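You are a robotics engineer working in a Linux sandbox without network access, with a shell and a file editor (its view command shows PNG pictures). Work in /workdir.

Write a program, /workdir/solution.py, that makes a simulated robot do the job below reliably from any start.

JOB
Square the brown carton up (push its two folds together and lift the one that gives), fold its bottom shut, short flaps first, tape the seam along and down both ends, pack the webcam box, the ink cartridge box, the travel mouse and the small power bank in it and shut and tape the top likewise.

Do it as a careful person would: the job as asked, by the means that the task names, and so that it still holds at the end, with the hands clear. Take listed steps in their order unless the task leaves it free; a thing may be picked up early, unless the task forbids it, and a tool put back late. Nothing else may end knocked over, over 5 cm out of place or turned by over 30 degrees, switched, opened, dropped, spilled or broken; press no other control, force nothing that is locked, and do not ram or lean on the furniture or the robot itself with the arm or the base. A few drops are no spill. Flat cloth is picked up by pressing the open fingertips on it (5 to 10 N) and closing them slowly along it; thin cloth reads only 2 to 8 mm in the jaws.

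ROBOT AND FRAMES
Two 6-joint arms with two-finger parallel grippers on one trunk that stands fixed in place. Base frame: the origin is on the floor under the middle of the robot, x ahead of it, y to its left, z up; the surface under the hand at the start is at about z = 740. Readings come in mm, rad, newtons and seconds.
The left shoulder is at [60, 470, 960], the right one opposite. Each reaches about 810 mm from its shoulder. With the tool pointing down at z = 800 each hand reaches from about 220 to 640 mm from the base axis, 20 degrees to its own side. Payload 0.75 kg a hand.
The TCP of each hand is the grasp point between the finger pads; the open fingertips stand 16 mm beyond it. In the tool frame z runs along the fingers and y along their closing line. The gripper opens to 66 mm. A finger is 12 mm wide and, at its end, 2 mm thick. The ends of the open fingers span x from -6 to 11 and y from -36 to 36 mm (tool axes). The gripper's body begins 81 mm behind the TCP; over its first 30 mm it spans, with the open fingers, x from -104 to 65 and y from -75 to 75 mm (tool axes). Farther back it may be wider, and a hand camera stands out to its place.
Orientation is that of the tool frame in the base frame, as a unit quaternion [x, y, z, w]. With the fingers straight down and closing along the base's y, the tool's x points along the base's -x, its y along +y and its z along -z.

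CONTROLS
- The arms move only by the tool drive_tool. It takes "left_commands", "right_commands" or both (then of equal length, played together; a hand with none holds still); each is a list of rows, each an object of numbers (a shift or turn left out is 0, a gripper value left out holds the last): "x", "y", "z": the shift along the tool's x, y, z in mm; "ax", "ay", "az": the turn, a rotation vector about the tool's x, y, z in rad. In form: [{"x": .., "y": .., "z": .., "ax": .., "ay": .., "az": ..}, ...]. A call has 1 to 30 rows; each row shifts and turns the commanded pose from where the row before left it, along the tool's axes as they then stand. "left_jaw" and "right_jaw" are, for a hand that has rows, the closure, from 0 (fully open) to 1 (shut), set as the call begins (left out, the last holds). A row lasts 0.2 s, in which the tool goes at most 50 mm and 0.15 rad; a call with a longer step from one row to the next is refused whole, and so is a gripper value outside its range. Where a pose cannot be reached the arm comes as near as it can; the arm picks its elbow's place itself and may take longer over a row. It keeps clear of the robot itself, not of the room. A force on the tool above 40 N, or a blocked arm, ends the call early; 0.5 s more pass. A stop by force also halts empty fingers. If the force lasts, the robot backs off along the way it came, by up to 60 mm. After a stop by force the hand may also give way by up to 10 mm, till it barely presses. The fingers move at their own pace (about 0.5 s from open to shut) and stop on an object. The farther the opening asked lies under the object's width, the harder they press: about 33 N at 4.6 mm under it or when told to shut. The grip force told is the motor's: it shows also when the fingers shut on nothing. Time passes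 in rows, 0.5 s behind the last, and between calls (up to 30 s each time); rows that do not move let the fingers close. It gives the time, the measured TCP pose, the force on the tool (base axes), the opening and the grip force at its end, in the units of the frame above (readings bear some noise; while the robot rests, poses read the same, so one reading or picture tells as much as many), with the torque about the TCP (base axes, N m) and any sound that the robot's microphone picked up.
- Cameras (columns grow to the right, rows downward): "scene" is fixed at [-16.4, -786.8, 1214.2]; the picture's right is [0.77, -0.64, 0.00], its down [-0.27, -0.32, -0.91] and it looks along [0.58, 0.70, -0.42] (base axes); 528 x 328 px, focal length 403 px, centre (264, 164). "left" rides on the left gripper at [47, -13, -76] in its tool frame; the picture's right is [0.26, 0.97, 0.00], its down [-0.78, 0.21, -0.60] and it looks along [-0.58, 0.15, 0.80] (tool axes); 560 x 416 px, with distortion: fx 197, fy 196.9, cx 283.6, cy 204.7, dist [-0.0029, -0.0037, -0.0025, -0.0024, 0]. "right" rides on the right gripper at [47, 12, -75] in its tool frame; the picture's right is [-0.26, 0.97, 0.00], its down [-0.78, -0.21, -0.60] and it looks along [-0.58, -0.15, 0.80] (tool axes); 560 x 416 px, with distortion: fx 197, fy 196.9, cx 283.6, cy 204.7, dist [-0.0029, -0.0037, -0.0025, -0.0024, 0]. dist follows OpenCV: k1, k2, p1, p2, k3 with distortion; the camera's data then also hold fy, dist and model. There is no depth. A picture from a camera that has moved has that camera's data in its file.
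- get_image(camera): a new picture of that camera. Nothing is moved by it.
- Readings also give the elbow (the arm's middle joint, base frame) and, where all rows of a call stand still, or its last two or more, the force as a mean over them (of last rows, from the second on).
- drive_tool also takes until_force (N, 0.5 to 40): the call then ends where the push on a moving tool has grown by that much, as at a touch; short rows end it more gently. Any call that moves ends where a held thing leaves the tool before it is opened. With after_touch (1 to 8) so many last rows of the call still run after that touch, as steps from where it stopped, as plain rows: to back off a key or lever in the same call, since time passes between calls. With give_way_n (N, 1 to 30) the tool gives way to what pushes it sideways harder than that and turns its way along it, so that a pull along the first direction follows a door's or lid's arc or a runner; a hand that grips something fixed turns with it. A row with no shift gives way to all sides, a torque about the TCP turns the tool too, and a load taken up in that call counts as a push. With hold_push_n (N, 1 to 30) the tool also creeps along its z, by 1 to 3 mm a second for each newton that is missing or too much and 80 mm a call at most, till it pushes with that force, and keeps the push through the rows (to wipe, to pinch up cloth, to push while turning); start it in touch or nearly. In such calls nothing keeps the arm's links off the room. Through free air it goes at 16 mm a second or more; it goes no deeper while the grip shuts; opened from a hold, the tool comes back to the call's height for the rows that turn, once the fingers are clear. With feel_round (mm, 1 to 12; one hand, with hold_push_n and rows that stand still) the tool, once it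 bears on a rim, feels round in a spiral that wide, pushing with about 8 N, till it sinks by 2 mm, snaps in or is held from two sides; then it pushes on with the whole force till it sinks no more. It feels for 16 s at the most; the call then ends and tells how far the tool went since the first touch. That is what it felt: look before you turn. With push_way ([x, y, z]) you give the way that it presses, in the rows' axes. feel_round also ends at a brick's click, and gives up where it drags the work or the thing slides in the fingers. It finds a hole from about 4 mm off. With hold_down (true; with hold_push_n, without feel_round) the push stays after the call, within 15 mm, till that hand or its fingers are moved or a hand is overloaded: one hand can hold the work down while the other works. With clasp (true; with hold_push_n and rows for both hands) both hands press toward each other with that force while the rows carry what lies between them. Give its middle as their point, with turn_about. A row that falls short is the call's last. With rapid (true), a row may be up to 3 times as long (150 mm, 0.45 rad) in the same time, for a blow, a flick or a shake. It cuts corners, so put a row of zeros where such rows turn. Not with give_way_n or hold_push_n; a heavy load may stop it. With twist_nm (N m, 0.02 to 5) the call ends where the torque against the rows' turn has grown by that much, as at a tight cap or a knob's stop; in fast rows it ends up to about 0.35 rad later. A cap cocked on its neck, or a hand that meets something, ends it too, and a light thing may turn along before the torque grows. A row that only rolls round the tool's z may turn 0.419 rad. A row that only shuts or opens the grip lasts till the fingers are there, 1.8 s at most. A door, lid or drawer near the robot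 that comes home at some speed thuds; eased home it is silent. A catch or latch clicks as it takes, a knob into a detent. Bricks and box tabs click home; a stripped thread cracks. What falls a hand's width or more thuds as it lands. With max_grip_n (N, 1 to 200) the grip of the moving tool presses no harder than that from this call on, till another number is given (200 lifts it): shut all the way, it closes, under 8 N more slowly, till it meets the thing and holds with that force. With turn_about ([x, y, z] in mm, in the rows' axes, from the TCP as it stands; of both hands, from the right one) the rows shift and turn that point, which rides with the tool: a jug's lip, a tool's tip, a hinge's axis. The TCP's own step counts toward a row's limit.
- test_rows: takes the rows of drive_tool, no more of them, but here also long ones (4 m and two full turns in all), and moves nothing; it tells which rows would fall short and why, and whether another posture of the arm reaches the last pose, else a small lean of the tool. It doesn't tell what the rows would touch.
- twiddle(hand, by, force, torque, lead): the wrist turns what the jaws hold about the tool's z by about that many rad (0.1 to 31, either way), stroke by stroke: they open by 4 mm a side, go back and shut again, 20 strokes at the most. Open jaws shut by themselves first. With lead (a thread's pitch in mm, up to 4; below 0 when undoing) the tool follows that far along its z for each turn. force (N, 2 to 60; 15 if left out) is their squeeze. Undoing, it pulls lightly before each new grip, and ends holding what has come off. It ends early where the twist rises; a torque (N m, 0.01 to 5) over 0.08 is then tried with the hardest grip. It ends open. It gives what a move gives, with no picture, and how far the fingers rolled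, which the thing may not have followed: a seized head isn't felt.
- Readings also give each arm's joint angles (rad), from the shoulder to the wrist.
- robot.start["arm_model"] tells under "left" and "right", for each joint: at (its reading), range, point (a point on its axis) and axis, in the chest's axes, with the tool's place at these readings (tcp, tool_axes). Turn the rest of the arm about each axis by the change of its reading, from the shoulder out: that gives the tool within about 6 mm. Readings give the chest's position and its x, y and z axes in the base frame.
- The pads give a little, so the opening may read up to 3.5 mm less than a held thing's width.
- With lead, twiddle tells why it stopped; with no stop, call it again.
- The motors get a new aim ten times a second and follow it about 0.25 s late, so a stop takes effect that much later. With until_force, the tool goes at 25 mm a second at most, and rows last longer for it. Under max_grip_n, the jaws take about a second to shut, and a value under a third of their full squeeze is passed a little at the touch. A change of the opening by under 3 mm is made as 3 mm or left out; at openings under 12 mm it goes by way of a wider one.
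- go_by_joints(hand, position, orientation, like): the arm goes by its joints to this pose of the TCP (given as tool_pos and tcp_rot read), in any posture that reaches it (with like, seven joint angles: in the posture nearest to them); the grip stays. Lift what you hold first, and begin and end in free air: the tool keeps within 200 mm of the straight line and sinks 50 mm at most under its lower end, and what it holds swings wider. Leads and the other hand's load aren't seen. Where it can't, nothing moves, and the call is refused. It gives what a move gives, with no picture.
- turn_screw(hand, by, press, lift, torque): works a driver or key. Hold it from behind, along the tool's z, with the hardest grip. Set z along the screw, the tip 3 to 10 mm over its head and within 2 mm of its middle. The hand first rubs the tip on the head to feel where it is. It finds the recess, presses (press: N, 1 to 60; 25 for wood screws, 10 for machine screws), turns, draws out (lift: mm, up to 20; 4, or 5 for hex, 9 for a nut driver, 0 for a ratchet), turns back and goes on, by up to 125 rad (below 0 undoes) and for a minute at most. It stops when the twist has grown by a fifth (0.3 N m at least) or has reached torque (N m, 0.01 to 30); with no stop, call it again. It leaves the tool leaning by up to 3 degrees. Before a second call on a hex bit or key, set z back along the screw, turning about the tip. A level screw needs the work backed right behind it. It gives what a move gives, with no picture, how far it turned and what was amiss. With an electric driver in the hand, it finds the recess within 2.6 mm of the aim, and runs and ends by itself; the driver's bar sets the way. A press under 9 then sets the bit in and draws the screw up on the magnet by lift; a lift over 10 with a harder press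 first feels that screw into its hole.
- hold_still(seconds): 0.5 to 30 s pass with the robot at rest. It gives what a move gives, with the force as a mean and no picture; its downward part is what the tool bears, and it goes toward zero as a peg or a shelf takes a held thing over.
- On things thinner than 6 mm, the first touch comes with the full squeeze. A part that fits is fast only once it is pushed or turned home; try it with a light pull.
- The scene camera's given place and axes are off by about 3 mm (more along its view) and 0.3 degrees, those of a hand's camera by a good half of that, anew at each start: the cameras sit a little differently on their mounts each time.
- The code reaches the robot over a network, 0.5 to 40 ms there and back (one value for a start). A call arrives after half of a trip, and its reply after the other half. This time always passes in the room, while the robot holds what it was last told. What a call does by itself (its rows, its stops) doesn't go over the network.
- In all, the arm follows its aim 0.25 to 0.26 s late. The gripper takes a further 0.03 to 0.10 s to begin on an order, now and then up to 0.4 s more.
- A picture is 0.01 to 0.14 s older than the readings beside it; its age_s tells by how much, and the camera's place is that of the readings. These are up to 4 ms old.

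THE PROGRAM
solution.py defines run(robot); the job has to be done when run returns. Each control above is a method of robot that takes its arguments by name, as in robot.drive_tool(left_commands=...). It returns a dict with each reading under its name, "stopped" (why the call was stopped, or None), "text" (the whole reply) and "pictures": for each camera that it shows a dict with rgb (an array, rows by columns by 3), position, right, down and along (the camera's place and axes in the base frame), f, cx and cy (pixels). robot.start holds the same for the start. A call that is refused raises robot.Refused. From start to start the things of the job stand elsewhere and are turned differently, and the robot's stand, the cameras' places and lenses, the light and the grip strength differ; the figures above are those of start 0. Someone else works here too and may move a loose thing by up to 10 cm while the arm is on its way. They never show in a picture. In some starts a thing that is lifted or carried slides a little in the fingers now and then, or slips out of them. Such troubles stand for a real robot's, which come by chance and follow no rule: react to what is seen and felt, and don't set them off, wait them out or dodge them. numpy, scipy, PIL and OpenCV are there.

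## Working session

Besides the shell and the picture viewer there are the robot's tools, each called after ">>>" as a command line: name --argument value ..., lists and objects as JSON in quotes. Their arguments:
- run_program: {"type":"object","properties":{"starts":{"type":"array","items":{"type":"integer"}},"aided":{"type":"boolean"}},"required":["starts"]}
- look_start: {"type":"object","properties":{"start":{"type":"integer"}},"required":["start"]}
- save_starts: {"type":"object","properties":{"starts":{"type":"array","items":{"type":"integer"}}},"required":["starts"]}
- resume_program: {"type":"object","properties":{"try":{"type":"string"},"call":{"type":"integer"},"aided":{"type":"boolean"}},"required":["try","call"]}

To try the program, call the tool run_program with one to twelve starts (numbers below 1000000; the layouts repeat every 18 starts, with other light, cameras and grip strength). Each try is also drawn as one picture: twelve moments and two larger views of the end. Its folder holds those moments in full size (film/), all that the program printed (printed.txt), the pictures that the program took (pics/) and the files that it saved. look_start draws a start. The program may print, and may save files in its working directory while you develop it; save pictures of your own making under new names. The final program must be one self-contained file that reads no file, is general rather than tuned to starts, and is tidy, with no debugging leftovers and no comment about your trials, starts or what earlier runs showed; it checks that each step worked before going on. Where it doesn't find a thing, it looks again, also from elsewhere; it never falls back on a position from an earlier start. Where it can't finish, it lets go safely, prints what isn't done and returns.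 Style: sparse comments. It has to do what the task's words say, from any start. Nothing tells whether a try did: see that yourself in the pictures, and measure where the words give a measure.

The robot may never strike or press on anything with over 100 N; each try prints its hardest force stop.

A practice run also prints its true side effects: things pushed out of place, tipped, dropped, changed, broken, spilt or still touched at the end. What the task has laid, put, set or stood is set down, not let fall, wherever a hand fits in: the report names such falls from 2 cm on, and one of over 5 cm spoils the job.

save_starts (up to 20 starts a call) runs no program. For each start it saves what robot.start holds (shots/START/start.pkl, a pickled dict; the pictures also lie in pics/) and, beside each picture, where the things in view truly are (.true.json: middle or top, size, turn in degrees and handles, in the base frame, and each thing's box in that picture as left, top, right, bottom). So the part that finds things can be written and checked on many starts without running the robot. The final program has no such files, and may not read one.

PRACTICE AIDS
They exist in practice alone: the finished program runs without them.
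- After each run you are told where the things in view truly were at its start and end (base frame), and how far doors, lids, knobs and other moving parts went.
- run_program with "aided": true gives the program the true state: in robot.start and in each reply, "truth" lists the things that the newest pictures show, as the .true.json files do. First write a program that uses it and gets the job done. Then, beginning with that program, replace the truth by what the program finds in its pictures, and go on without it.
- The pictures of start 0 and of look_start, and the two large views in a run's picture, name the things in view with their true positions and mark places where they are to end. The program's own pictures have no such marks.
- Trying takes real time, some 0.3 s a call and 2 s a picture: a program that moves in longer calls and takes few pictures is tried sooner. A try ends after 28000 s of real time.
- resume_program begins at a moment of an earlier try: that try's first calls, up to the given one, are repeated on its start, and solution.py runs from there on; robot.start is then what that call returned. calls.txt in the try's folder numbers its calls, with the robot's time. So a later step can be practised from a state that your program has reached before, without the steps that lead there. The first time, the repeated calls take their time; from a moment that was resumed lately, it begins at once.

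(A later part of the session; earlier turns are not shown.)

```bash
cd /workdir && sed -n 520,1020p solution.py
```

```text
    return np.concatenate([triangulate(*pair) for pair in pairs])


# ---------------------------------------------------------------- shapes and their fitting

class Lump:
    """A convex solid."""

    def __init__(self, points):
        hull = ConvexHull(points)
        face, corner = np.nonzero(hull.neighbors > np.arange(len(hull.neighbors))[:, None])
        self.points, self.planes, self.sides = points, hull.equations, (face, hull.neighbors[face, corner])
        self.ends = points[hull.simplices[face[:, None], (corner[:, None] + [1, 2]) % 3]]
        self.sharp = (self.planes[self.sides[0], :3] * self.planes[self.sides[1], :3]).sum(axis=1) < 0.5

    def lines(self, eye):
        facing = self.planes @ np.r_[eye, 1] > 0
        a, b = facing[self.sides[0]], facing[self.sides[1]]
        return self.ends[(a != b) | (a & self.sharp)]

    def hides(self, points, eye):
        height = points @ self.planes[:, :3].T + self.planes[:, 3] + 0.2
        slope = (eye - points) @ self.planes[:, :3].T
        crossing = -height / np.where(np.abs(slope) < 1e-9, 1e-9, slope)
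        return np.where(slope < 0, crossing, 0.008).max(axis=1) < np.where(slope < 0, 1, crossing).min(axis=1)


def sheet(*quad):
    quad = vec(*quad)
    half = 0.5 * unit(np.cross(quad[1] - quad[0], quad[3] - quad[0]))
    return Lump(np.r_[quad + half, quad - half])


def drum(x, y, radius, heights):
    return Lump(vec(*(vec(x, y, z) + radius * toward(angle) for z in heights for angle in range(0, 360, 12))))


def trace(view, lumps, pose, screens=()):
    """Points on the edges that the view would see, and the vectors that its edge field should have there."""
    eye = (view.position - pose[0]) @ pose[1]
    lines = np.concatenate([lump.lines(eye) for lump in lumps])
    pixels = view.project(placed(lines, pose))
    run = (pixels[:, 1] - pixels[:, 0]) @ [1, 1j]
    length = np.where((np.abs(pixels) < 2000).all(axis=(1, 2)), np.abs(run), 0)
    marks, reach = np.arange(0, length.sum(), 2.5), np.cumsum(length)
    line = np.searchsorted(reach, marks, 'right').clip(0, len(lines) - 1)
    share = ((reach[line] - marks) / length[line])[:, None]
    points = share * lines[line, 0] + (1 - share) * lines[line, 1]
    for lump in list(lumps) + list(screens):
        seen = ~lump.hides(points, eye)
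        points, line = points[seen], line[seen]
    points = placed(points, pose)
    pixels = view.project(points).round().astype(int)
    kept = np.flatnonzero((pixels >= 0).all(axis=1) & (pixels < view.clear.shape[::-1]).all(axis=1))
    kept = kept[view.clear[pixels[kept, 1], pixels[kept, 0]]]
    kept = kept[np.unique(pixels[kept] // 3 @ [1, 1000], return_index=True)[1]]
    normal = -(run[line[kept]] / length[line[kept]]) ** 2
    return points[kept], np.c_[normal.real, normal.imag]


def support(views, lumps, pose, moves=np.zeros((1, 6)), grain=2.0, screens=()):
    """How well the edges show after each move (shift and turn), and how many points tell."""
    turns = Rotation.from_rotvec(moves[:, 3:], degrees=True).as_matrix()
    total, count = np.zeros(len(moves)), 0
    for view in views:
        points, normals = trace(view, lumps, pose, screens)
        if len(points) < 5:
            continue
        every = len(points) * len(moves) // 150000 + 1
        blur = np.clip(grain * view.focal[0] / norm(points.mean(axis=0) - view.position), 1.1, 8)
        tried = (points[::every] - pose[0]) @ turns.transpose(0, 2, 1) + (pose[0] + moves[:, None, :3])
        field = view.read(view.edges(1.1 * 1.5 ** np.round(np.log(blur / 1.1) / np.log(1.5))), tried)
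        total += len(points) * (field * normals[::every]).sum(axis=2).clip(-0.3, 0.9).mean(axis=1)
        count += len(points)
    return total / (count + 10), count


def fit(views, lumps, pose, freedom, screens=()):
    """Moves the shape within its freedom (rows of greatest shift and turn) to where its edges show best."""
    size = np.concatenate([lump.points for lump in lumps]).std(axis=0).max()
    reach = np.linalg.norm(freedom * np.repeat([1, np.radians(1.5 * size)], 3), axis=1)
    dice = np.random.default_rng(0)

    def best(pose, grain, span, number):
        shares = np.minimum(1, span / reach)
        count = int(np.clip(np.prod(np.maximum(1, 2.4 * shares * reach / grain)), 250, 25000))
        moves = np.r_[np.zeros((1, len(reach))), dice.uniform(-1, 1, (count, len(reach)))] * shares
        scores = support(views, lumps, pose, moves @ freedom, grain, screens)[0]
        for _ in range(number):
            move = moves[scores.argmax()]
            scores[(np.abs(moves - move) * reach).max(axis=1) < 2.5 * grain] = -1
            move = move @ freedom
            yield pose[0] + move[:3], rot(move[3:]) @ pose[1]

    coarse, found = np.clip(reach.max() / 5, 2.5, 9), []
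    for guess in best(pose, coarse, reach.max(), 1 + int(min(reach.max() / 12, 5))):
        for grain, span in ((0.6 * coarse, 1.5 * coarse), (2, coarse), (1, 2.5)):
            guess = next(best(guess, grain, span, 1))
        found.append((guess, support(views, lumps, guess, screens=screens)[0][0]))
    return max(found, key=lambda result: result[1])


def sliding(shift, turn):
    return np.diag(vec(shift, shift, 0, 0, 0, turn))[[0, 1, 5]]


@dataclass(frozen=True)
class Carton:
    """The tube's axis is z. Flaps are in the order -x, +x, +y, -y; those at +z are the upper ones."""
    pose: tuple
    shear: float = 90
    upper: tuple = (0, 0, 0, 0)
    lower: tuple = (0, 0, 0, 0)

    @classmethod
    def lying(cls, spot, yaw, shear=90, **flaps):
        """On the table with its +y wall, whose middle is at the spot."""
        along = toward(yaw)
        centre = vec(*spot[:2], TABLE + 3.7 + 75 * sin(shear)) + 75 * cos(shear) * along
        return cls((centre, np.c_[along, -EZ, np.cross(EZ, along)]), shear, **flaps)

    @classmethod
    def standing(cls, spot, yaw, taped):
        return cls((vec(*spot[:2], TABLE + (52.4 if taped else 126.5)), rot(EZ, yaw)), 90 if taped else 96,
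                   lower=(90 * taped,) * 4)

    @property
    def yaw(self):
        return heading(self.pose[1][:, 0])

    @property
    def upright(self):
        return self.pose[1][2, 2] > 0.5

    @property
    def shut(self):
        return min(self.upper[2:]) > 62

    @property
    def spot(self):
        return vec(*(self.pose[0] - 75 * cos(self.shear) * self.pose[1][:, 0])[:2], TABLE)

    def rim(self, x, y, z=0):
        """A point, measured from the middle of the upper rim."""
        return placed(vec(x, y, 50.5 + z), self.pose)

    def flap_way(self, index, angle):
        """The direction from the hinge of an upper flap to its edge, when it is folded in by the angle."""
        return self.pose[1] @ (cos(angle) * EZ + sin(angle) * (EX, -EX, -EY, EY)[index])

    def on_flap(self, index, angle, out, along=0, off=0):
        """A point that far out on an upper flap at this angle, and off its outer face."""
        hinge = ((-111, along, -3.5), (111, along, -3.5), (along, 76), (along, -76))[index]
        return self.rim(*hinge) + out * self.flap_way(index, angle) + off * self.flap_way(index, angle - 90)

    def sheared(self, shear):
        if self.upright:
            return replace(self, shear=shear)
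        return self.lying(self.spot, self.yaw, shear, upper=self.upper, lower=self.lower)

    def folded(self, index, angle):
        return replace(self, upper=self.upper[:index] + (angle,) + self.upper[index + 1:])

    def shape(self):
        lean, half = 75 * cos(self.shear), 75 * sin(self.shear) + 2
        posts = vec((-111 + lean, -half, 0), (-111 - lean, half, 0), (111 - lean, half, 0), (111 + lean, -half, 0))
        walls = [(posts[i], posts[(i + 1) % 4], height) for i, height in ((0, 47), (2, 47), (1, 50.5), (3, 50.5))]
        lumps = [sheet(a - height * EZ, b - height * EZ, b + height * EZ, a + height * EZ) for a, b, height in walls]
        for end, angles in ((EZ, self.upper), (-EZ, self.lower)):
            for (a, b, height), angle in zip(walls, angles):
                along = unit(b - a)
                out = 75.5 * (cos(angle) * end + sin(angle) * np.cross(along, EZ))
                a, b = a + 3 * along + height * end, b - 3 * along + height * end
                lumps.append(sheet(a, b, b + out, a + out))
        return lumps

    def block(self):
        points = np.concatenate([lump.points for lump in self.shape()])
        low, high = points.min(axis=0), points.max(axis=0)
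        return (placed((low + high) / 2, self.pose), self.pose[1]), (high - low) / 2

    def evidence(self, views, grain=2.0, demand=0.15):
        quality, count = support(views, self.shape(), self.pose, grain=grain)
        return (quality[0] - demand) * count

    def fitted(self, views, shift, turn):
        pose, quality = fit(views, self.shape(), self.pose, sliding(shift, turn))
        return replace(self, pose=pose), quality

    def shifted(self, views, reach):
        """Roughly where it shows best, within that reach along its length and half of it across."""
        shifts = corners(np.arange(-reach, reach + 1, 6), np.arange(-reach, reach + 1, 12) / 2, (0,))
        shifts = shifts @ rot(EZ, self.yaw).T
        scores = support(views, self.shape(), self.pose, np.c_[shifts, 0 * shifts], 5)[0]
        return replace(self, pose=moved(self.pose, shifts[scores.argmax()]))

    def with_flaps_seen(self, views, indices, angles):
        """Where the views leave it open, a flap is taken to be where it was expected."""
        carton = self
        for index in indices:
            carton = max((carton.folded(index, angle) for angle in angles if index < 2 or angle < 96),
                         key=lambda c: c.evidence(views, 4, 0.4) + 28 * (abs(c.upper[index] - self.upper[index]) < 11))
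            carton = max((carton.folded(index, carton.upper[index] + change) for change in range(-4, 5, 2)),
                         key=lambda c: c.evidence(views, 2, 0.4))
        return carton


@dataclass(frozen=True)
class Item:
    """Its pose is that of the middle of its foot; x runs along its length."""
    name: str
    colour: str
    size: tuple
    bite: float
    rounded: bool = False
    pose: tuple = None

    def shape(self):
        length, width, height = self.size
        if not self.rounded:
            return [Lump(corners((-length / 2, length / 2), (-width / 2, width / 2), (0, height)))]
        return [Lump(vec(*(13 * EZ + (cos(rise) * toward(angle) + sin(rise) * EZ)
                           * (length / 2, width / 2, height - 13 if rise > 0 else 13)
                           for rise in (-50, -20, 0, 20, 40, 60, 80) for angle in range(0, 360, 15))))]

    def block(self):
        return moved(self.pose, self.size[2] / 2 * EZ), vec(*self.size) / 2

    def rolled(self):
        return replace(self, size=(self.size[0], self.size[2], self.size[1]))

    def attitudes(self):
        """As it was last seen, and on its other side, where a slip may leave it; each with a weight."""
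        return [(self, 1)] + [(self.rolled(), 0.9)] * (not self.rounded and abs(self.size[1] - self.size[2]) > 5)

    def grip(self, pitch, turn):
        """The hand's pose on it, leaning along its length."""
        yaw = heading(self.pose[1][:, 0]) + turn
        return on(self.pose[0] + 0.6 * pitch * toward(yaw) + (self.size[2] - self.bite) * EZ, tool(yaw, pitch))


ITEMS = (Item('ink cartridge box', 'purple', (90, 36, 48), 19), Item('webcam box', 'green', (85, 52, 50), 21),
         Item('travel mouse', 'red', (94, 55, 33), 26, True), Item('small power bank', 'white', (98, 44, 23), 17))
ROLLER, HUB = vec(236.5, -33, 0), vec(130, 28, 0)
GUN = [Lump(corners((-55, 75), (-9.5, 9.5), (-15, 15))), drum(*HUB[:2], 52, (-24, 24)), drum(*HUB[:2], 36, (-25, 25)),
       drum(*ROLLER[:2], 12, (-26, 26)),
       Lump(vec(*((x, y, z) for x, y in ((53, -15), (235, -38), (242, -28), (160, 43), (53, 43)) for z in (-29, -26))))]
GUN_POINTS = np.concatenate([lump.points for lump in GUN])
GUN_RESTS = np.eye(3), rot(EX, 180), rot(EX, -90) @ rot(EZ, -22), rot(EX, 90) @ rot(EZ, 7)


# ---------------------------------------------------------------- finding things

WOOD = vec(165, 128, 83)


def coloured(shades, colour):
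    red, green, blue = np.moveaxis(shades, -1, 0)
    return {'green': lambda: (green - red > 0.12) & (green - blue > 0.02),
            'purple': lambda: (blue - green > 0.12) & (red - green > 0.03),
            'red': lambda: (red - green > 0.65) & (green - blue < 0.35),
            'blue': lambda: (blue - red > 0.3) & (green > red),
            'white': lambda: (np.abs(red - blue - 0.1) < 0.2) & (np.abs(red - green) < 0.18) & (green > 4.6),
            'wood': lambda: (np.abs(red - blue - 0.65) < 0.22) & (np.abs(red - green - 0.24) < 0.1) & (green > 4.2),
            }[colour]()


class Plan:
    """The table from above, as a grid."""

    CELL = 4.0

    def __init__(self, xs=(140, 860), ys=(-900, 640)):
        self.x, self.y = np.arange(*xs, self.CELL), np.arange(*ys, self.CELL)
        self.points = np.stack(np.meshgrid(self.x, self.y, [TABLE], indexing='ij'), axis=-1)[:, :, 0]

    def paint(self, views, image_of, height=0):
        """The mean of what the views show at a height over the table; steep, near views count most."""
        total, weights = 0, 1e-9
        for view in views:
            points = self.points + height * EZ
            rays = view.position - points
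            weight = (rays[..., 2] ** 2 * view.focal[0] / (rays ** 2).sum(axis=2) ** 1.5) ** 2
            weight = weight * (view.read(view.clear, points) > 0.99)
            total, weights = total + weight * view.read(image_of(view), points), weights + weight
        return total / (weights + 2e-4)

    def share(self, views, colour, height=0):
        return self.paint(views, lambda view: coloured(view.shades(), colour), height)

    def spots(self, views, colour, height, radius, allowed=True):
        """Middles of patches of a colour, the plainest first."""
        share = self.share(views, colour, height)
        strength = allowed * (cv2.GaussianBlur(share, None, 0.5 * radius / self.CELL)
                              - cv2.GaussianBlur(share, None, 2.5 * radius / self.CELL))
        for _ in range(3):
            spot, value = self.points.reshape(-1, 3)[strength.argmax()], strength.max()
            if value > 0.06:
                yield spot, value
            strength[np.linalg.norm(self.points - spot, axis=2) < 2.5 * radius] = 0


def balance(body, views):
    """Sets the cameras' gains so that the table has the same colour in all of them."""
    patch = corners(range(330, 560, 10), range(-560, 100, 10), (TABLE,))[None]
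    for camera, gain in body.gains.items():
        colours = np.concatenate([view.read(view.rgb, patch)[view.read(view.clear, patch) > 0.99]
                                  for view in views if view.camera == camera] + [WOOD[None]])
        colours = colours[np.abs(np.log((colours[:, 0] + 1) / (colours[:, 2] + 1)) - 0.68) < 0.25]
        gain[:] = WOOD / np.median(colours[colours[:, 0] >= np.median(colours[:, 0])], axis=0)


def sharpest(views, point, number):
    """The views that have the point and its surroundings largest."""
    ring = point + corners((-60, 0, 60), (-60, 0, 60), (0,))[None]
    return sorted(views, key=lambda view: -view.read(view.clear, ring).mean() * view.focal[0]
                  * (view.position - point)[2] / norm(view.position - point) ** 2)[:number]


def find_item(views, attitudes, plan, allowed, sure=0.25):
    """The item where its colour and its edges are seen, or None."""
    found = [(0, None)]
    for item, weight in attitudes:
        shape = item.shape()
        for spot, strength in plan.spots(views, item.colour, 0.8 * item.size[2], 24, allowed):
            near = sharpest(views, spot, 5)
            poses = [(spot, rot(EZ, yaw)) for yaw in range(0, 180, 15)]
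            shifts = np.c_[corners(range(-16, 17, 4), range(-16, 17, 4), (0,)), np.zeros((81, 3))]
            poses.sort(key=lambda pose: -support(near, shape, pose, shifts, 4)[0].max())
            for pose in poses[:2]:
                pose, quality = fit(near, shape, pose, sliding(18, 14))
                found.append((weight * quality * strength ** 0.5 * (quality > sure), replace(item, pose=pose)))
    return max(found, key=lambda result: result[0])[1]


def find_outline(views, attitudes, plan, allowed):
    """The item by its edges alone, for white on white."""
    spots, found = plan.points[allowed], [(0.44, None)]
    tiles = np.round(spots[:, :2] / 100)
    for item, weight in attitudes:
        shape, guesses = item.shape(), []
        for tile, yaw in product(np.unique(tiles, axis=0), range(0, 180, 9)):
            inside = spots[(tiles == tile).all(axis=1)]
            middle = inside.mean(axis=0)
            scores = support(views, shape, (middle, rot(EZ, yaw)), np.c_[inside - middle, 0 * inside], 3)[0]
            guesses.append((scores.max(), (inside[scores.argmax()], rot(EZ, yaw))))
        for _, guess in sorted(guesses, key=lambda guess: -guess[0])[:8]:
            pose, quality = fit(views, shape, guess, sliding(8, 7))
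            found.append((weight * quality, replace(item, pose=pose)))
    return max(found, key=lambda result: result[0])[1]


def find_flat_carton(views):
    found = []
    for x in (310, 410, 510):
        near = sharpest(views, vec(x, -230, TABLE), 6)
        for yaw in range(-130, -49, 20):
            carton = Carton.lying((x, -170), yaw, 2)
            found.append(Carton(fit(near, carton.shape(), carton.pose, sliding(1, 12) * (60, 230, 0, 0, 0, 1))[0], 2))
    carton = max(found, key=lambda carton: carton.evidence(views, 3))
    carton, quality = carton.fitted(sharpest(views, carton.pose[0], 8), 8, 3)
    return carton if quality > 0.25 else None


def find_gun(views, plan):
    """The gun's pose, lying on its plate, and how well it shows."""
    found = [(None, 0)]
    for spot, _ in plan.spots(views, 'blue', 54, 30, plan.points[..., 1] < -200):
        near = sharpest(views, spot, 6)
        poses = [(spot + 29 * EZ - rot(EZ, yaw) @ HUB, rot(EZ, yaw)) for yaw in range(0, 360, 4)]
        pose = max(poses, key=lambda pose: support(near, GUN, pose, grain=6)[0][0])
        found.append(fit(near, GUN, pose, sliding(15, 6)))
    return max(found, key=lambda result: result[1])


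def find_fallen_gun(views, plan):
    """The same for a gun that may also lie on its back or stand on either edge."""
    found, shifts = [(None, 0)], np.c_[corners(range(-72, 73, 8), range(-72, 73, 8), (0,)), np.zeros((361, 3))]
    for (spot, _), rest in product(plan.spots(views, 'blue', 45, 30, plan.points[..., 1] < -150), GUN_RESTS):
        near, guesses = sharpest(views, spot, 4), []
        for rotation in (rot(EZ, yaw) @ rest for yaw in range(0, 360, 8)):
            origin = spot - rotation @ HUB / 2 * (1, 1, 0) - (GUN_POINTS @ rest[2]).min() * EZ
            scores, count = support(near, GUN, (origin, rotation), shifts, 6)
            guesses.append((scores.max() * count ** 0.5, (origin + shifts[scores.argmax(), :3], rotation)))
        guesses.sort(key=lambda guess: -guess[0])
        found += [fit(near, GUN, pose, sliding(15, 8)) for _, pose in guesses[:2]]
    return max(found, key=lambda result: result[1])


def map_table(views, plan):
    """The wooden top's front edge and left edge, and the cells that show a bare top."""
    wood, white = plan.share(views, 'wood') > 0.5, plan.share(views, 'white') > 0.5
    front = plan.x[np.argmax(wood[:, (plan.y > -700) & (plan.y < 100)].mean(axis=1) > 0.6)]
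    deep = (plan.x > front) & (plan.x < front + 450)
    left = plan.y[np.flatnonzero(wood[deep].mean(axis=0) > 0.3)[-1]]
    x, y = plan.points[..., 0], plan.points[..., 1]
    return front, left, (x > front) & ((wood & (y < left)) | (white & (y > left + 15)))


# ---------------------------------------------------------------- the steps

SURVEY = ((300, 400, 1120, -45, 45, 0), (330, 470, 1100, 0, 14, 0), (300, 190, 1100, -5, 24, 0),
          (400, 260, 1100, -20, 8, 75), (420, 150, 1050, -40, 20, 0), (420, 200, 1070, -55, 22, -75),
          (480, 380, 1080, -90, 35, 0), (330, 300, 1100, -15, 8, 0), (400, 260, 1020, -35, 48, 0))
CAMERAS = HANDS + ('scene',)
ASIDE = {'left': (vec(330, 400, 1050), tool(-15, 10)), 'right': (vec(400, -400, 1080), tool(20))}


class Workplace:
    """Knows where things are and looks for them."""

    def __init__(self, robot):
        self.body = Body(robot)
        self.left, self.right = self.body.arms.values()
        self.plan = Plan()
        self.carton = self.sighted = self.station = self.bare = self.wooden = self.backdrop = None
        self.gun = self.gun_home = self.held = self.carried = self.handled = None
        self.items, self.packed, self.doubts = {}, set(), []
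        self.leans = cycle((33, 28, 38, 30, 36))

    def survey(self):
        views = self.body.look('scene')
        for x, y, z, azimuth, lean, roll in SURVEY:
            self.body.travel(left=(vec(x, y, z), tool(azimuth, lean, roll)), left_jaw=0, right_jaw=0,
                             right=(vec(x, -y - 50, z), tool(-azimuth, lean, -roll)))
            views += self.body.look(*HANDS)
        views += self.body.look('scene')
        points = calibrate(self.body, views)
        self.backdrop = points[(points[:, 0] > 540) & (points[:, 2] > TABLE + 60)]
        self.take_stock(views)
        return True

    def take_stock(self, views):
        balance(self.body, views)
        front, left, self.bare = map_table(views, self.plan)
        self.wooden = (self.plan.points[..., 0] > front) & (self.plan.points[..., 1] < left)
        self.station = vec(max(375, front + 100), -30, TABLE)
        self.items = {item.name: find_item(views, [(item, 1)], self.plan, self.wooden) for item in ITEMS}
        self.carton, (self.gun, quality) = find_flat_carton(views), find_gun(views, self.plan)
        if quality < 0.25 or None in [self.carton, *self.items.values()]:
            raise Setback('not all things are found')
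        for item in self.items.values():
            self.bare |= self.wooden & (np.linalg.norm(self.plan.points - item.pose[0], axis=2) < 80)

    def travel(self, **ways):
        self.body.obstacles = [self.carton.block()]
        self.body.travel(**ways)

    def watch(self, *hands):
        """Takes hands back to where they see the carton, and gives all cameras' views."""
        self.travel(**{hand: self.body.arms[hand].gaze(self.carton.pose[0], 430, 35) for hand in hands},
                    **{hand + '_jaw': 0 for hand in hands})
        return self.body.look(*CAMERAS)

    def locate(self, views, *guesses, shift=35, turn=14):
        """Takes the guess at the carton's state that the views bear out best."""
        for widening in (1, 3):
            found = [guess.fitted(views, widening * shift, widening * turn) for guess in guesses or [self.carton]]
            carton, quality = max(found, key=lambda result: result[0].evidence(views))
            if quality > 0.27:
                self.carton = carton
                return carton
        raise Setback('the carton is not as expected')

    def see_shear(self, views, shears, reach=30):
        for _ in range(2):
            guesses = [self.carton.sheared(shear).shifted(views, reach) for shear in shears]
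            guesses.sort(key=lambda guess: -guess.evidence(views, 5))
            self.locate(views, *guesses[:3], shift=18, turn=8)
            shears, reach = [shear for shear in self.carton.shear + np.arange(-9, 10, 3) if shear > 1], 12
        return self.carton.shear

    def see_flaps(self, views, indices, angles=range(-10, 103, 7)):
        self.locate(views)
        self.carton = self.carton.with_flaps_seen(views, indices, angles)
        self.locate(views, shift=6, turn=3)
        return min(self.carton.upper[index] for index in indices)

    def at_station(self, taped):
        """While it is being packed, the carton stands nearer to the left arm."""
        packing = taped and len(self.packed) < len(self.items)
        return Carton.standing(self.station + (10 if packing else -30) * EY, -28, taped)

    def clasp(self, spot, yaw, angle=0, gap=0, force=0, height=0, lift=0):
        """Fingertips on the long walls of the carton, which is tipped to the right by the angle."""
        away = toward(yaw - 90)
        normal, up = cos(angle) * away - sin(angle) * EZ, sin(angle) * away + cos(angle) * EZ
        height = height or self.carton.pose[0][2] - TABLE + 24
        point = spot + (76.5 - 1.5 * min(angle, 60)) * away + height * up + lift * EZ
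        left, right = point - (153 + gap) * normal - 8 * up, point + gap * normal
        lean = np.interp(angle, (0, 45, 68, 86), (55, 78, 78, 56))
        skew = np.clip((self.left.stretch(on(left, tool(yaw - 90, 45))) - 562) / 2.2, 0, 40)
        fingers = tool(yaw - 90 + skew, 45)[:, 2]
        return {'left': self.left.bearing(on(left, frame(fingers, np.cross(away, fingers))), force * normal, left),
                'right': self.right.bearing(on(right, tool(min(90, 120 + yaw), lean), FRONT_OF_TIP), -force * normal,
                                            right)}

    def through(self, *stages, **options):
        self.body.go(**{hand: [stage[hand] for stage in stages] for hand in HANDS}, **options)

    def slide(self, spot, yaw):
```

```bash
cd /workdir && sed -n 1020,1520p solution.py
```

```text
    def slide(self, spot, yaw):
        """Clasps the standing carton and slides it to a place, where it stays clasped."""
        start = self.carton
        self.travel(**self.clasp(start.spot, start.yaw, gap=50, lift=80), left_jaw=0, right_jaw=1)
        self.through(self.clasp(start.spot, start.yaw, gap=14), rest=1)
        self.body.settle(*HANDS)
        self.through(self.clasp(start.spot, start.yaw, force=6), step=8, rest=1)
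        self.through(self.clasp((start.spot + spot) / 2, (start.yaw + yaw) / 2, force=6),
                     self.clasp(spot, yaw, force=6), step=12, rest=1)

    def recentre(self, within=20):
        """Brings the standing carton back to where both arms reach it well."""
        goal = self.at_station(bool(self.carton.lower[0]))
        for _ in range(2):
            start = self.carton
            shift, turn = goal.spot - start.spot, goal.yaw - start.yaw
            if norm(shift) < within and abs(turn) < within / 3.5:
                break
            self.slide(goal.spot + 5 * unit(shift), goal.yaw)
            self.through(self.clasp(goal.spot, goal.yaw, gap=14), self.clasp(goal.spot, goal.yaw, gap=50, lift=80),
                         step=15)
            self.carton = replace(start, pose=goal.pose)
            self.locate(self.watch(*HANDS))
            within *= 1.4

    def see_item(self, name, views, reach):
        item = self.items[name]
        fits = [(lying, weight, *fit(views, lying.shape(), item.pose, sliding(20, 15)))
                for lying, weight in item.attitudes()]
        lying, _, pose, quality = max(fits, key=lambda found: found[1] * found[3])
        near = cv2.morphologyEx((self.bare | self.wooden).astype(np.uint8), cv2.MORPH_CLOSE, np.ones((15, 15))) > 0
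        near &= np.linalg.norm(self.plan.points - item.pose[0], axis=2) < reach
        if self.carton.upright:
            near &= (np.abs(placed(self.plan.points, inverse(self.carton.pose))[..., :2]) > (120, 85)).any(axis=2)
        seen = replace(lying, pose=pose) if quality > 0.5 else find_item(views, item.attitudes(), self.plan, near, 0.42)
        if seen is None and item.colour == 'white':
            seen = find_outline(views, item.attitudes(), self.plan, near)
        self.items[name] = seen or item
        return seen

    def view_of(self, spot, distance=280, lean=12, swing=0):
        self.travel(left=self.left.gaze(spot, distance, lean, self.left.radial(spot) + swing), left_jaw=0)
        return self.body.look('left')

    def search_item(self, name):
        """Looks for an item from above, then from other sides and farther afield, where a find is looked at again."""
        known, views = self.items[name], []
        for *stand, reach in ((280, 12, 0, 140), (330, 15, -45, 180), (420, 25, 0, 300), (420, 20, 35, 450)):
            views += self.view_of(known.pose[0], *stand)
            seen = self.see_item(name, views, reach)
            if seen and (reach < 200 or self.see_item(name, self.view_of(seen.pose[0]), 60)):
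                return self.items[name]
            self.items[name] = known
        raise Missing(f'the {name} is not found')


class Handling(Workplace):
    """Moves the things that are to be packed."""

    PACKING_PITCH = 25

    def blocks_but(self, name):
        return [item.block() for item in self.items.values() if item.name != name]

    def raised(self, pose):
        return moved(pose, 115 * EZ - 25 * toward(self.left.radial(pose[0])))

    def grip_merit(self, item, pose, carton=None):
        points = placed(HAND_POINTS, pose)
        return min(self.left.ease(pose), self.left.ease(self.raised(pose)), 40,
                   4 * room(points, self.blocks_but(item.name)),
                   2 * (room(points, [(carton or self.carton).block()]) - 5))

    def best_grip(self, item, pitches=(10, 0, 25, 38), carton=None):
        grips = [item.grip(pitch, turn) for pitch in pitches for turn in (0, 180)]
        return max(((self.grip_merit(item, grip, carton), grip) for grip in grips), key=lambda option: option[0])

    def is_parked(self, item, margin=0):
        """Out of the way of the work on the carton, and where it can be taken for packing."""
        outline = placed(corners(*((-size / 2, size / 2) for size in item.size)), item.pose)
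        limit = np.interp(np.abs(outline[:, 0] - self.station[0]), (100, 150, 190), (235, 170, 90))
        standing = self.at_station(True)
        standing = replace(standing, pose=moved(standing.pose, 20 * EY))
        return ((outline[:, 1] > limit + margin).all()
                and self.best_grip(item, [self.PACKING_PITCH], standing)[0] > 3 + margin)

    def parking_for(self, item):
        """Free places for the item, the handiest first."""
        bare = cv2.distanceTransform(self.bare.astype(np.uint8), cv2.DIST_L2, 5) * self.plan.CELL
        spots = self.plan.points[::4, ::4][bare[::4, ::4] > item.size[1] / 2 + 4]
        spots = spots[(spots[:, 1] > 120) & (np.linalg.norm(spots - self.left.shoulder, axis=1) < 700)]
        on_white = spots[:, 1] > self.plan.y[self.wooden.any(axis=0)][-1]
        at_edge = spots[:, 0] < self.plan.x[self.wooden.any(axis=1)][0] + 60
        costs = np.linalg.norm(spots - vec(430, 270, TABLE), axis=1) + 250 * on_white * (item.colour == 'white')
        costs += 150 * at_edge
        for spot in spots[np.argsort(costs)]:
            for yaw in (-90, -65, -40, -115, 0):
                parked = replace(item, pose=(spot, rot(EZ, yaw)))
                ends = placed(corners((-1, -0.5, 0, 0.5, 1), (-1, 0, 1), (0,)) * item.size / 2, parked.pose)
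                cells = np.round((ends[:, :2] - (self.plan.x[0], self.plan.y[0])) / self.plan.CELL).astype(int)
                if ((cells < bare.shape).all() and bare[cells[:, 0], cells[:, 1]].min() > 6
                        and room(ends + 10 * EZ, self.blocks_but(item.name)) > 42 and self.is_parked(parked, 13)):
                    yield parked

    def draw_nearer(self, item):
        """Slides an item toward the left arm under a fingertip."""
        way = toward(self.left.radial(item.pose[0]) + 180)
        top = item.pose[0] + item.size[2] * EZ - 0.25 * item.size[1] * way * (not item.rounded)
        hand = 'left' if self.left.ease(self.left.touching(top)) > -12 else 'right'
        arm, length = self.body.arms[hand], np.clip(norm((top - self.left.shoulder)[:2]) - 560, 40, 110)
        if hand == 'right':
            self.travel(left=ASIDE['left'])
        self.travel(**{hand: arm.touching(top + 50 * EZ), hand + '_jaw': 1})
        self.body.go(rest=1, **{hand: arm.touching(top + 15 * EZ)})
        self.body.settle(hand)
        self.body.go(step=10, rest=1,
                     **{hand: [arm.touching(top - 11 * EZ + share * length * way) for share in (0, 0.5, 1)]})
        self.body.lift(70, hand)
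        self.items[item.name] = replace(item, pose=moved(item.pose, 0.8 * length * way))
        if hand == 'right':
            self.watch('right')

    def pick(self, name, pitches=(10, 0, 25, 38)):
        """Takes an item up. While it is carried, its name and its pose in the hand are known."""
        body = self.body
        for attempt in range(7):
            item = self.search_item(name)
            _, grip = self.best_grip(item, pitches)
            if self.left.ease(grip) < 0 and norm((item.pose[0] - self.left.shoulder)[:2]) > 545:
                self.draw_nearer(item)
                continue
            self.travel(left=self.raised(grip))
            above = moved(grip, (item.bite + 24) * EZ)
            body.go(left=above, step=20, rest=1)
            body.settle('left', within=1.5)
            if self.still_there(item, body.look('left'), max(0.36, 0.55 - 0.08 * attempt)):
                body.go(left=grip, step=14, rest=1)
                body.grip('left', 0, 20)
                if abs(body.opening('left') - item.size[1]) < 7:
                    position, rotation = joined(inverse(body.pose('left')), item.pose)
                    self.carried = name, (position * (1, 0, 1), rotation)
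                    body.load['left'] = placed(item.shape()[0].points, self.carried[1])
                    body.go(left=[above, self.raised(grip)], step=22)
                    return
                body.grip('left', 66)
            body.go(left=[above, self.raised(grip)], step=22)
        raise Setback(f'the {name} could not be gripped')

    def still_there(self, item, views, sure):
        pose, quality = fit(views, item.shape(), item.pose, sliding(12, 8))
        return quality > sure and abs((pose[0] - item.pose[0]) @ item.pose[1][:, 1]) < 7

    def check_held(self):
        name, held = self.carried
        if self.body.opening('left') < self.items[name].size[1] - 12:
            self.release(66)
            raise Setback(f'the {name} has slipped out')

    def release(self, width):
        self.body.grip('left', width, 20)
        self.body.load['left'], self.carried = np.zeros((0, 3)), None

    def put_down(self):
        body, (name, held) = self.body, self.carried
        for parked in self.parking_for(self.items[name]):
            poses = [joined((parked.pose[0], parked.pose[1] @ rot(EZ, turn)), inverse(held)) for turn in (0, 180)]
            pose = max(poses, key=lambda pose: self.grip_merit(parked, pose))
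            if self.grip_merit(parked, pose) > 0:
                break
        else:
            parked, pose = self.items[name], joined(self.items[name].pose, inverse(held))
        self.check_held()
        self.travel(left=self.raised(pose))
        self.items[name] = parked
        self.check_held()
        body.go(left=[moved(pose, 60 * EZ), moved(pose, 25 * EZ)], step=20, rest=1)
        body.settle('left')
        body.go(left=moved(pose, -4 * EZ), step=10, rest=1)
        self.release(66)
        body.go(left=[moved(pose, 55 * EZ), self.raised(pose)], step=22)

    def park(self, name):
        self.pick(name)
        self.put_down()

    def clear_table(self):
        self.watch('right')
        for _ in range(2 * len(self.items)):
            if self.handled:
                self.search_item(self.handled)
            astray = [item for item in self.items.values() if not self.is_parked(item)]
            if not astray:
                return True
            self.handled = max(astray, key=lambda item: self.best_grip(item)[0] + item.pose[0][1] / 50).name
            self.park(self.handled)
        raise Setback('the things are still in the way')

    def stow(self, name, x, tilt, floor):
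        """Sets an item down in the carton, across it, with the hand tilted away from the nearer end."""
        body = self.body
        self.locate(self.watch('left'))
        self.recentre(28)
        carton = self.carton
        if self.best_grip(self.search_item(name), [self.PACKING_PITCH])[0] < 0:
            self.park(name)
        self.pick(name, [self.PACKING_PITCH])
        held, (along, across, _) = self.carried[1], carton.pose[1].T

        def pose(x, y, z, tilt):
            return carton.rim(x, y, z), rot(across, -tilt) @ tool(carton.yaw - 90, self.PACKING_PITCH)

        self.travel(left=pose(0, 150, 190, 10))
        body.go(left=[pose(0, -10, 175, 10), pose(0, -15, 135, 10)], step=25, rest=1)
        self.check_held()
        down = pose(x, -30, floor - 98 - (tool(0, self.PACKING_PITCH) @ held[0])[2] + 20 * sin(tilt), tilt)
        above = moved(down, (carton.rim(0, 0, 40)[2] - down[0][2]) * (EZ - 0.5 * sin(tilt) * along))
        body.go(left=above, step=15, rest=1)
        body.settle('left')
        body.go(left=down, step=10, rest=1)
        self.check_held()
        self.release(min(66, self.items[name].size[1] + 8))
        body.go(left=[above, pose(0, -15, 150, 10)], step=20)

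    def is_packed(self, name):
        """Looks into the carton for the item's colour. It takes more of white, since labels are white too."""
        carton, item = self.carton, self.items[name]
        view, = self.view_of(carton.rim(0, 0, -10), 330, 14)
        inside = carton.rim(0, 0, -45) + corners(range(-100, 101, 4), range(-68, 69, 4), (0,)) @ carton.pose[1].T
        area = 16 * view.read(coloured(view.shades(), item.colour), inside[None]).sum()
        return area > (0.66 if item.colour == 'white' else 0.12) * item.size[0] * item.size[1]

    def pack(self):
        ink, webcam, mouse, bank = self.items
        for name, x, tilt, base in ((ink, -14, 0, None), (webcam, 49, 14, None), (mouse, 51, 14, webcam),
                                    (bank, -7, 0, ink)):
            if name not in self.packed:
                with suppress(Missing):
                    self.stow(name, x, tilt, self.items[base].size[2] if base else 0)
                if not self.is_packed(name):
                    raise Setback(f'the {name} is not seen in the carton')
                self.packed.add(name)
        return True


class Shaping(Workplace):
    """Opens the carton up and turns it about."""

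    OVERBEND = 128

    def drag(self, goal):
        """Slides the flat carton along under the fingertips."""
        for attempt in range(6):
            start, turn = self.carton.spot, wrap(-90 - self.carton.yaw)
            if norm(goal - start) < 20 + 4 * attempt and abs(turn) < 4 + 1.5 * attempt:
                return
            turn += np.clip(turn, -4, 4)
            spots, shift = {'left': -85, 'right': 115}, goal - start
            if self.left.ease(self.left.touching(start - 85 * toward(self.carton.yaw))) < 0:
                spots, shift, turn = {'right': 0}, shift * max(0.4, 1 - 60 / norm(shift)), 0

            def poses(share, height):
                along = toward(self.carton.yaw + share ** 2 * turn)
                return {hand: self.body.arms[hand].touching(start + share * shift + x * along + height * EZ)
                        for hand, x in spots.items()}

            if 'left' not in spots:
                self.travel(left=ASIDE['left'])
            self.travel(**poses(0, 70), **{hand + '_jaw': 1 for hand in spots})
            self.body.go(step=15, rest=1, **poses(0, -4))
            self.body.go(step=15, rest=1, **{hand: [poses(share, -4)[hand] for share in (0.3, 0.55, 0.8, 1)]
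                                             for hand in spots})
            self.body.go(**poses(1, 70))
            self.carton = Carton.lying(start + shift, self.carton.yaw + turn, 2)
            self.locate(self.watch(*HANDS), shift=45, turn=16)
        raise Setback('the flat carton does not slide to its place')

    def stop_finger(self, lean, depth=8):
        along = toward(self.carton.yaw)
        return on(self.carton.spot - 122 * along - depth * EZ, tool(self.carton.yaw, lean, -90))

    def pop(self, lean):
        """Pushes the folds together, harder each time, and lifts the right one till it gives."""
        body, flat = self.body, self.carton

        def finger(overlap, height):
            return on(flat.spot + (268 - overlap) * toward(flat.yaw) + height * EZ, tool(flat.yaw + 190, lean),
                      BACK_OF_TIP)

        self.travel(left=moved(self.stop_finger(30), 75 * EZ), right=finger(-12, 65), left_jaw=1, right_jaw=1)
        body.settle(*HANDS)
        body.go(left=self.stop_finger(30), right=finger(-12, -4), step=15, rest=1)
        level = placed(vec(*BACK_OF_TIP), body.pose('right'))[2] - TABLE + 2.5
        for overlap in (30, 38, 46, 55):
            stages = (-10, level), (overlap - 8, level), (overlap - 3, 18), (overlap, 33)
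            body.go(right=[finger(*stage) for stage in stages], step=8, rest=3)
            views = body.look(*CAMERAS)
            self.carton = max((flat.sheared(shear) for shear in range(2, 40, 3)), key=lambda c: c.evidence(views, 3))
            if self.carton.shear > 7:
                return True
            body.go(right=[finger(-5, 30), finger(-10, -4)], step=15)
        body.lift(70, *HANDS)
        self.carton = flat
        return False

    def raise_walls(self):
        """Leads the fold up its arc, then bends the walls past square so that they spring back to it."""
        body, yaw = self.body, self.carton.yaw
        along = toward(yaw)

        def finger(angle, push, down=0):
            wall = cos(angle) * along + sin(angle) * EZ
            point = self.carton.spot + 110 * along + 3 * EZ + (150 - down) * wall
            return on(point - push * unit(220 * along + 150 * wall), tool(yaw + 190, 33), FRONT_OF_TIP)

        def presser(angle, height):
            point = self.carton.spot + (30 + 150 * cos(angle)) * along + (6 + 150 * sin(angle) + height) * EZ
            return on(point, tool(yaw, 25, -90))

        for angle, push, lean in ((20, 28, 30), (35, 26, 33), (50, 24, 38), (65, 22, 44), (78, 20, 48), (90, 18, 50)):
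            if angle > self.carton.shear:
                body.go(left=self.stop_finger(lean, 6), right=finger(angle, push), step=8, rest=1)
        body.go(right=finger(92, 12, 10), step=8, rest=1)
        aside = self.carton.spot - 180 * along
        body.go(left=[on(aside + 40 * EZ, tool(yaw, 45, -90)), on(aside - 20 * along + 200 * EZ, tool(yaw, 30, -90))])
        if self.see_shear(body.look(*CAMERAS), range(2, 100, 7)) < 60:
            raise Setback('the walls have not risen')
        body.go(left=[presser(92, 30), presser(94, -26)], step=14, rest=1)
        body.go(right=finger(87, -60, -40), step=15)
        top, angle, short = body.pose('left')[0][2], 94, 20
        while short > 2 and angle < 140:
            angle += min(12, 0.7 * short + 1)
            body.go(left=presser(angle, -24 + 0.35 * (angle - 105)), step=10, rest=2)
            short = self.OVERBEND - 90 - np.degrees(np.arccos(min(1, 1 - (top - body.pose('left')[0][2]) / 150)))
        body.wait(1.5)
        body.go(left=[presser(angle, -14) for angle in (120, 105, 90)], step=7, rest=1)
        body.go(left=presser(90, 70))

    def square_up(self):
        views = self.watch(*HANDS)
        if self.carton.shear < 5 and self.carton.fitted(views, 30, 8)[1] < 0.33:
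            self.carton = find_flat_carton(views) or self.carton
        if self.see_shear(views, range(2, 115, 7), 110) > 70:
            return True
        if self.carton.shear < 12:
            self.carton = self.carton.sheared(2)
            self.drag(vec(max(380, self.station[0] - 10), -20, TABLE))
        if self.carton.shear >= 12 or self.pop(next(self.leans)):
            self.raise_walls()

    def reorient(self, move, goal):
        """Makes the move unless the carton is seen upright or lying as the goal is."""
        self.locate(self.watch(*HANDS), self.carton, *self.doubts, shift=45, turn=16)
        self.doubts = []
        if self.carton.upright == goal.upright:
            return True
        self.doubts = [goal]
        move(goal)
        self.carton, self.doubts = goal, [self.carton]

    def stand_up(self, taped):
        return self.reorient(self.lift_by_flap, self.at_station(taped))

    def lay_down(self):
        return self.reorient(self.tip_over, Carton.lying(self.station + vec(15, -113, 0), 0, lower=(90,) * 4))

    def lift_by_flap(self, standing):
        """Pinches the topmost flap at one end of the lying carton and sets the carton on its other end."""
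        body, lying = self.body, self.carton
        along, outward = lying.pose[1][:, 0], (1 if standing.lower[0] else -1) * lying.pose[1][:, 2]
        hinge = lying.pose[0] + 77 * sin(lying.shear) * EZ + 75 * cos(lying.shear) * along + 50.5 * outward
        foot = standing.pose[0][2] - TABLE

        def pinch(bend, lean, back=0):
            flap = cos(bend) * outward + sin(bend) * EZ
            fingers = sin(lean) * along - cos(lean) * flap
            return hinge + 50 * flap - back * fingers, frame(fingers, np.cross(along, fingers))

        def carried(share, lift=25, back=0):
            turn = rot(EZ, share ** 1.3 * wrap(standing.yaw - 4 - lying.yaw)) @ rot(np.cross(outward, EZ), 90 * share)
            centre = lying.pose[0] + share * (standing.pose[0] - foot / 7 * EX - lying.pose[0])
            centre[0] -= 30 * sin(180 * share)
            centre[2] = TABLE + 77 * cos(90 * share) + foot * sin(90 * share) + lift
            position, rotation = pinch(20 - 18 * share, 22 + 10 * share, back)
            return centre + turn @ (position - lying.pose[0]), turn @ rotation

        self.travel(left=pinch(20, 22, 70), left_jaw=0)
        body.settle('left')
        body.go(left=pinch(20, 22), step=18, rest=1)
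        body.grip('left', 0)
        body.go(left=[carried(share) for share in (0.15, 0.3, 0.45, 0.6, 0.8, 1)], step=22, rest=2)
        body.settle('left', within=6)
        body.go(left=carried(1, -2), step=8, rest=1)
        body.grip('left', 40)
        body.go(left=carried(1, 0, 90), step=20)

    def tip_over(self, lying):
        """Squeezes the standing carton between the hands and lays it on its long wall."""
        body, goal = self.body, lying.spot + 113 * EY

        def poses(angle, **details):
            return self.clasp(goal, 0, angle, **details)

        self.slide(goal, 0)
        for angle in (15, 30, 45, 60):
            self.through(poses(angle - 7, force=6), poses(angle, force=6), step=12, rest=1)
        self.through(poses(66, force=2), dict(poses(72), left=poses(70, gap=40)['left']), step=15)
        body.go(right=[poses(angle, height=height)['right'] for angle, height in ((80, 160), (86, 195))], step=15)
        body.go(right=moved(poses(86, height=215)['right'], 120 * EZ))


class Closing(Workplace):
    """Folds the flaps at the upper end."""

    STIFFNESS = 0.1, 0.24

    def finger(self, hand, flap, along, angle, out, off=3):
        """Shut fingers on the outer face of a flap."""
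        carton, side = self.carton, self.body.arms[hand].side
        if flap > 1:
            rotation = tool(carton.yaw + (-65 if side > 0 else 85), 36, -90 * side)
        else:
            tilt = rot(carton.pose[1][:, 1], -side * np.interp(angle, (80, 165), ((24, 10)[flap], 2)))
            pitch = np.interp(angle - out / 8, (-15, 60), ((12, 36)[flap], 15 if flap and along < 0 else 12))
            rotation = tilt @ tool(carton.yaw - 90 * side, pitch)
        return on(carton.on_flap(flap, angle, out, along, off), rotation)

    def pushing(self, hand, flap, along, angle, out, force):
        pose = self.finger(hand, flap, along, angle, out)
        push = force * self.carton.flap_way(flap, angle + 90)
        return self.body.arms[hand].bearing(pose, push, placed(vec(*TIP), pose))

    def above(self, hand, flap, along):
        return self.finger(hand, flap, along, min(self.carton.upper[flap], 40) / 2, 118, 36)

    def miss(self, hand, flap, along, angle, out):
        """The way from the fingertip to its place on the flap."""
        return self.carton.on_flap(flap, angle, out, along, 3) - placed(vec(*TIP), self.body.pose(hand))

    def bend(self, **jobs):
        """Folds flaps, each job being a flap, a place along it and an angle. Flaps folded less than flat end pressed.

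        The fingers keep in step and at first slide toward the hinges, so that they press the carton down
        rather than push it away."""
        body, rest = self.body, {flap: min(self.carton.upper[flap], last - 25) for flap, _, last in jobs.values()}
        body.go(rest=1, **{hand: [self.above(hand, flap, along), self.finger(hand, flap, along, rest[flap], 65, 16)]
                           for hand, (flap, along, _) in jobs.items()})
        body.settle(*jobs)
        trim = dict.fromkeys(jobs, np.zeros(3))
        for turn in (3, 12, 22, 33, 46, 60, 75, 90, 110, 130, 145, 165):
            out = np.interp(turn, (3, 60), (63, 52))
            aims = {hand: (flap, along, min(rest[flap] + turn, last), out - 4 * (flap < 2))
                    for hand, (flap, along, last) in jobs.items()}
            forces = {hand: 1 + self.STIFFNESS[flap > 1] * min(angle - rest[flap], 45)
                      for hand, (flap, _, angle, _) in aims.items()}
            for _ in range(3):
                body.go(step=12, rest=1, **{hand: moved(self.pushing(hand, *aims[hand], forces[hand]), trim[hand])
                                            for hand in jobs})
                misses = {hand: self.miss(hand, *aim) for hand, aim in aims.items()}
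                trim = {hand: capped(trim[hand] + 0.7 * misses[hand], 28) for hand in jobs}
                if max(map(norm, misses.values())) < 7:
                    break
            if max(map(norm, misses.values())) > 19:
                raise Setback('a flap is caught')
            if all(aims[hand][2] == jobs[hand][2] for hand in jobs):
                break
        pressing = {hand: moved(self.pushing(hand, flap, along, last + 13, 50, 18), trim[hand] * (1, 1, 0))
                    for hand, (flap, along, last) in jobs.items() if last <= 90}
        if pressing:
            body.go(step=12, rest=1, **pressing)

    def fold_short_flaps(self, hold_far):
        """Bends them in well past flat, since they spring back. The far one may be held down instead."""
        jobs = {'left': (0, -14, 153), 'right': (1, -21, 90) if hold_far else (1, 14, 153)}
        self.travel(left_jaw=1, right_jaw=1, **{hand: self.above(hand, *jobs[hand][:2]) for hand in HANDS})
        self.bend(**jobs)
        self.body.wait(4)
        stages = (130, 47), (80, 47), (15, 115)
        self.body.go(step=20, **{hand: [self.finger(hand, *jobs[hand][:2], *stage) for stage in stages]
                                 for hand in HANDS[:2 - hold_far]})
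        self.carton = replace(self.carton, upper=(90, 90) + self.carton.upper[2:])

    def fold_long_flaps(self, **places):
        self.bend(**{hand: (2 + HANDS.index(hand), x, 78) for hand, x in places.items()})
        for hand in places:
            self.carton = self.carton.folded(2 + HANDS.index(hand), 88)

    def let_rise(self, hand, x):
        flap = 2 + HANDS.index(hand)
        self.body.go(**{hand: [self.finger(hand, flap, x, 45, 55, 10), self.finger(hand, flap, x, 10, 95, 0)]})
        self.carton = self.carton.folded(flap, 47)

    def straddling(self, angle, off):
        return on(self.carton.on_flap(2, angle, 42, -50, off), tool(self.carton.yaw - 10, 35), (9, 33, 16))

    def straddle(self, x):
        """While the right hand keeps its flap down, the left one comes to hold both."""
        body = self.body
        self.let_rise('left', x)
        body.go(left=self.straddling(30, 75), left_jaw=0, rest=1)
        self.carton = replace(self.carton, shear=90)
        self.see_flaps(body.look(*CAMERAS), [2, 3], range(0, 95, 7))
```

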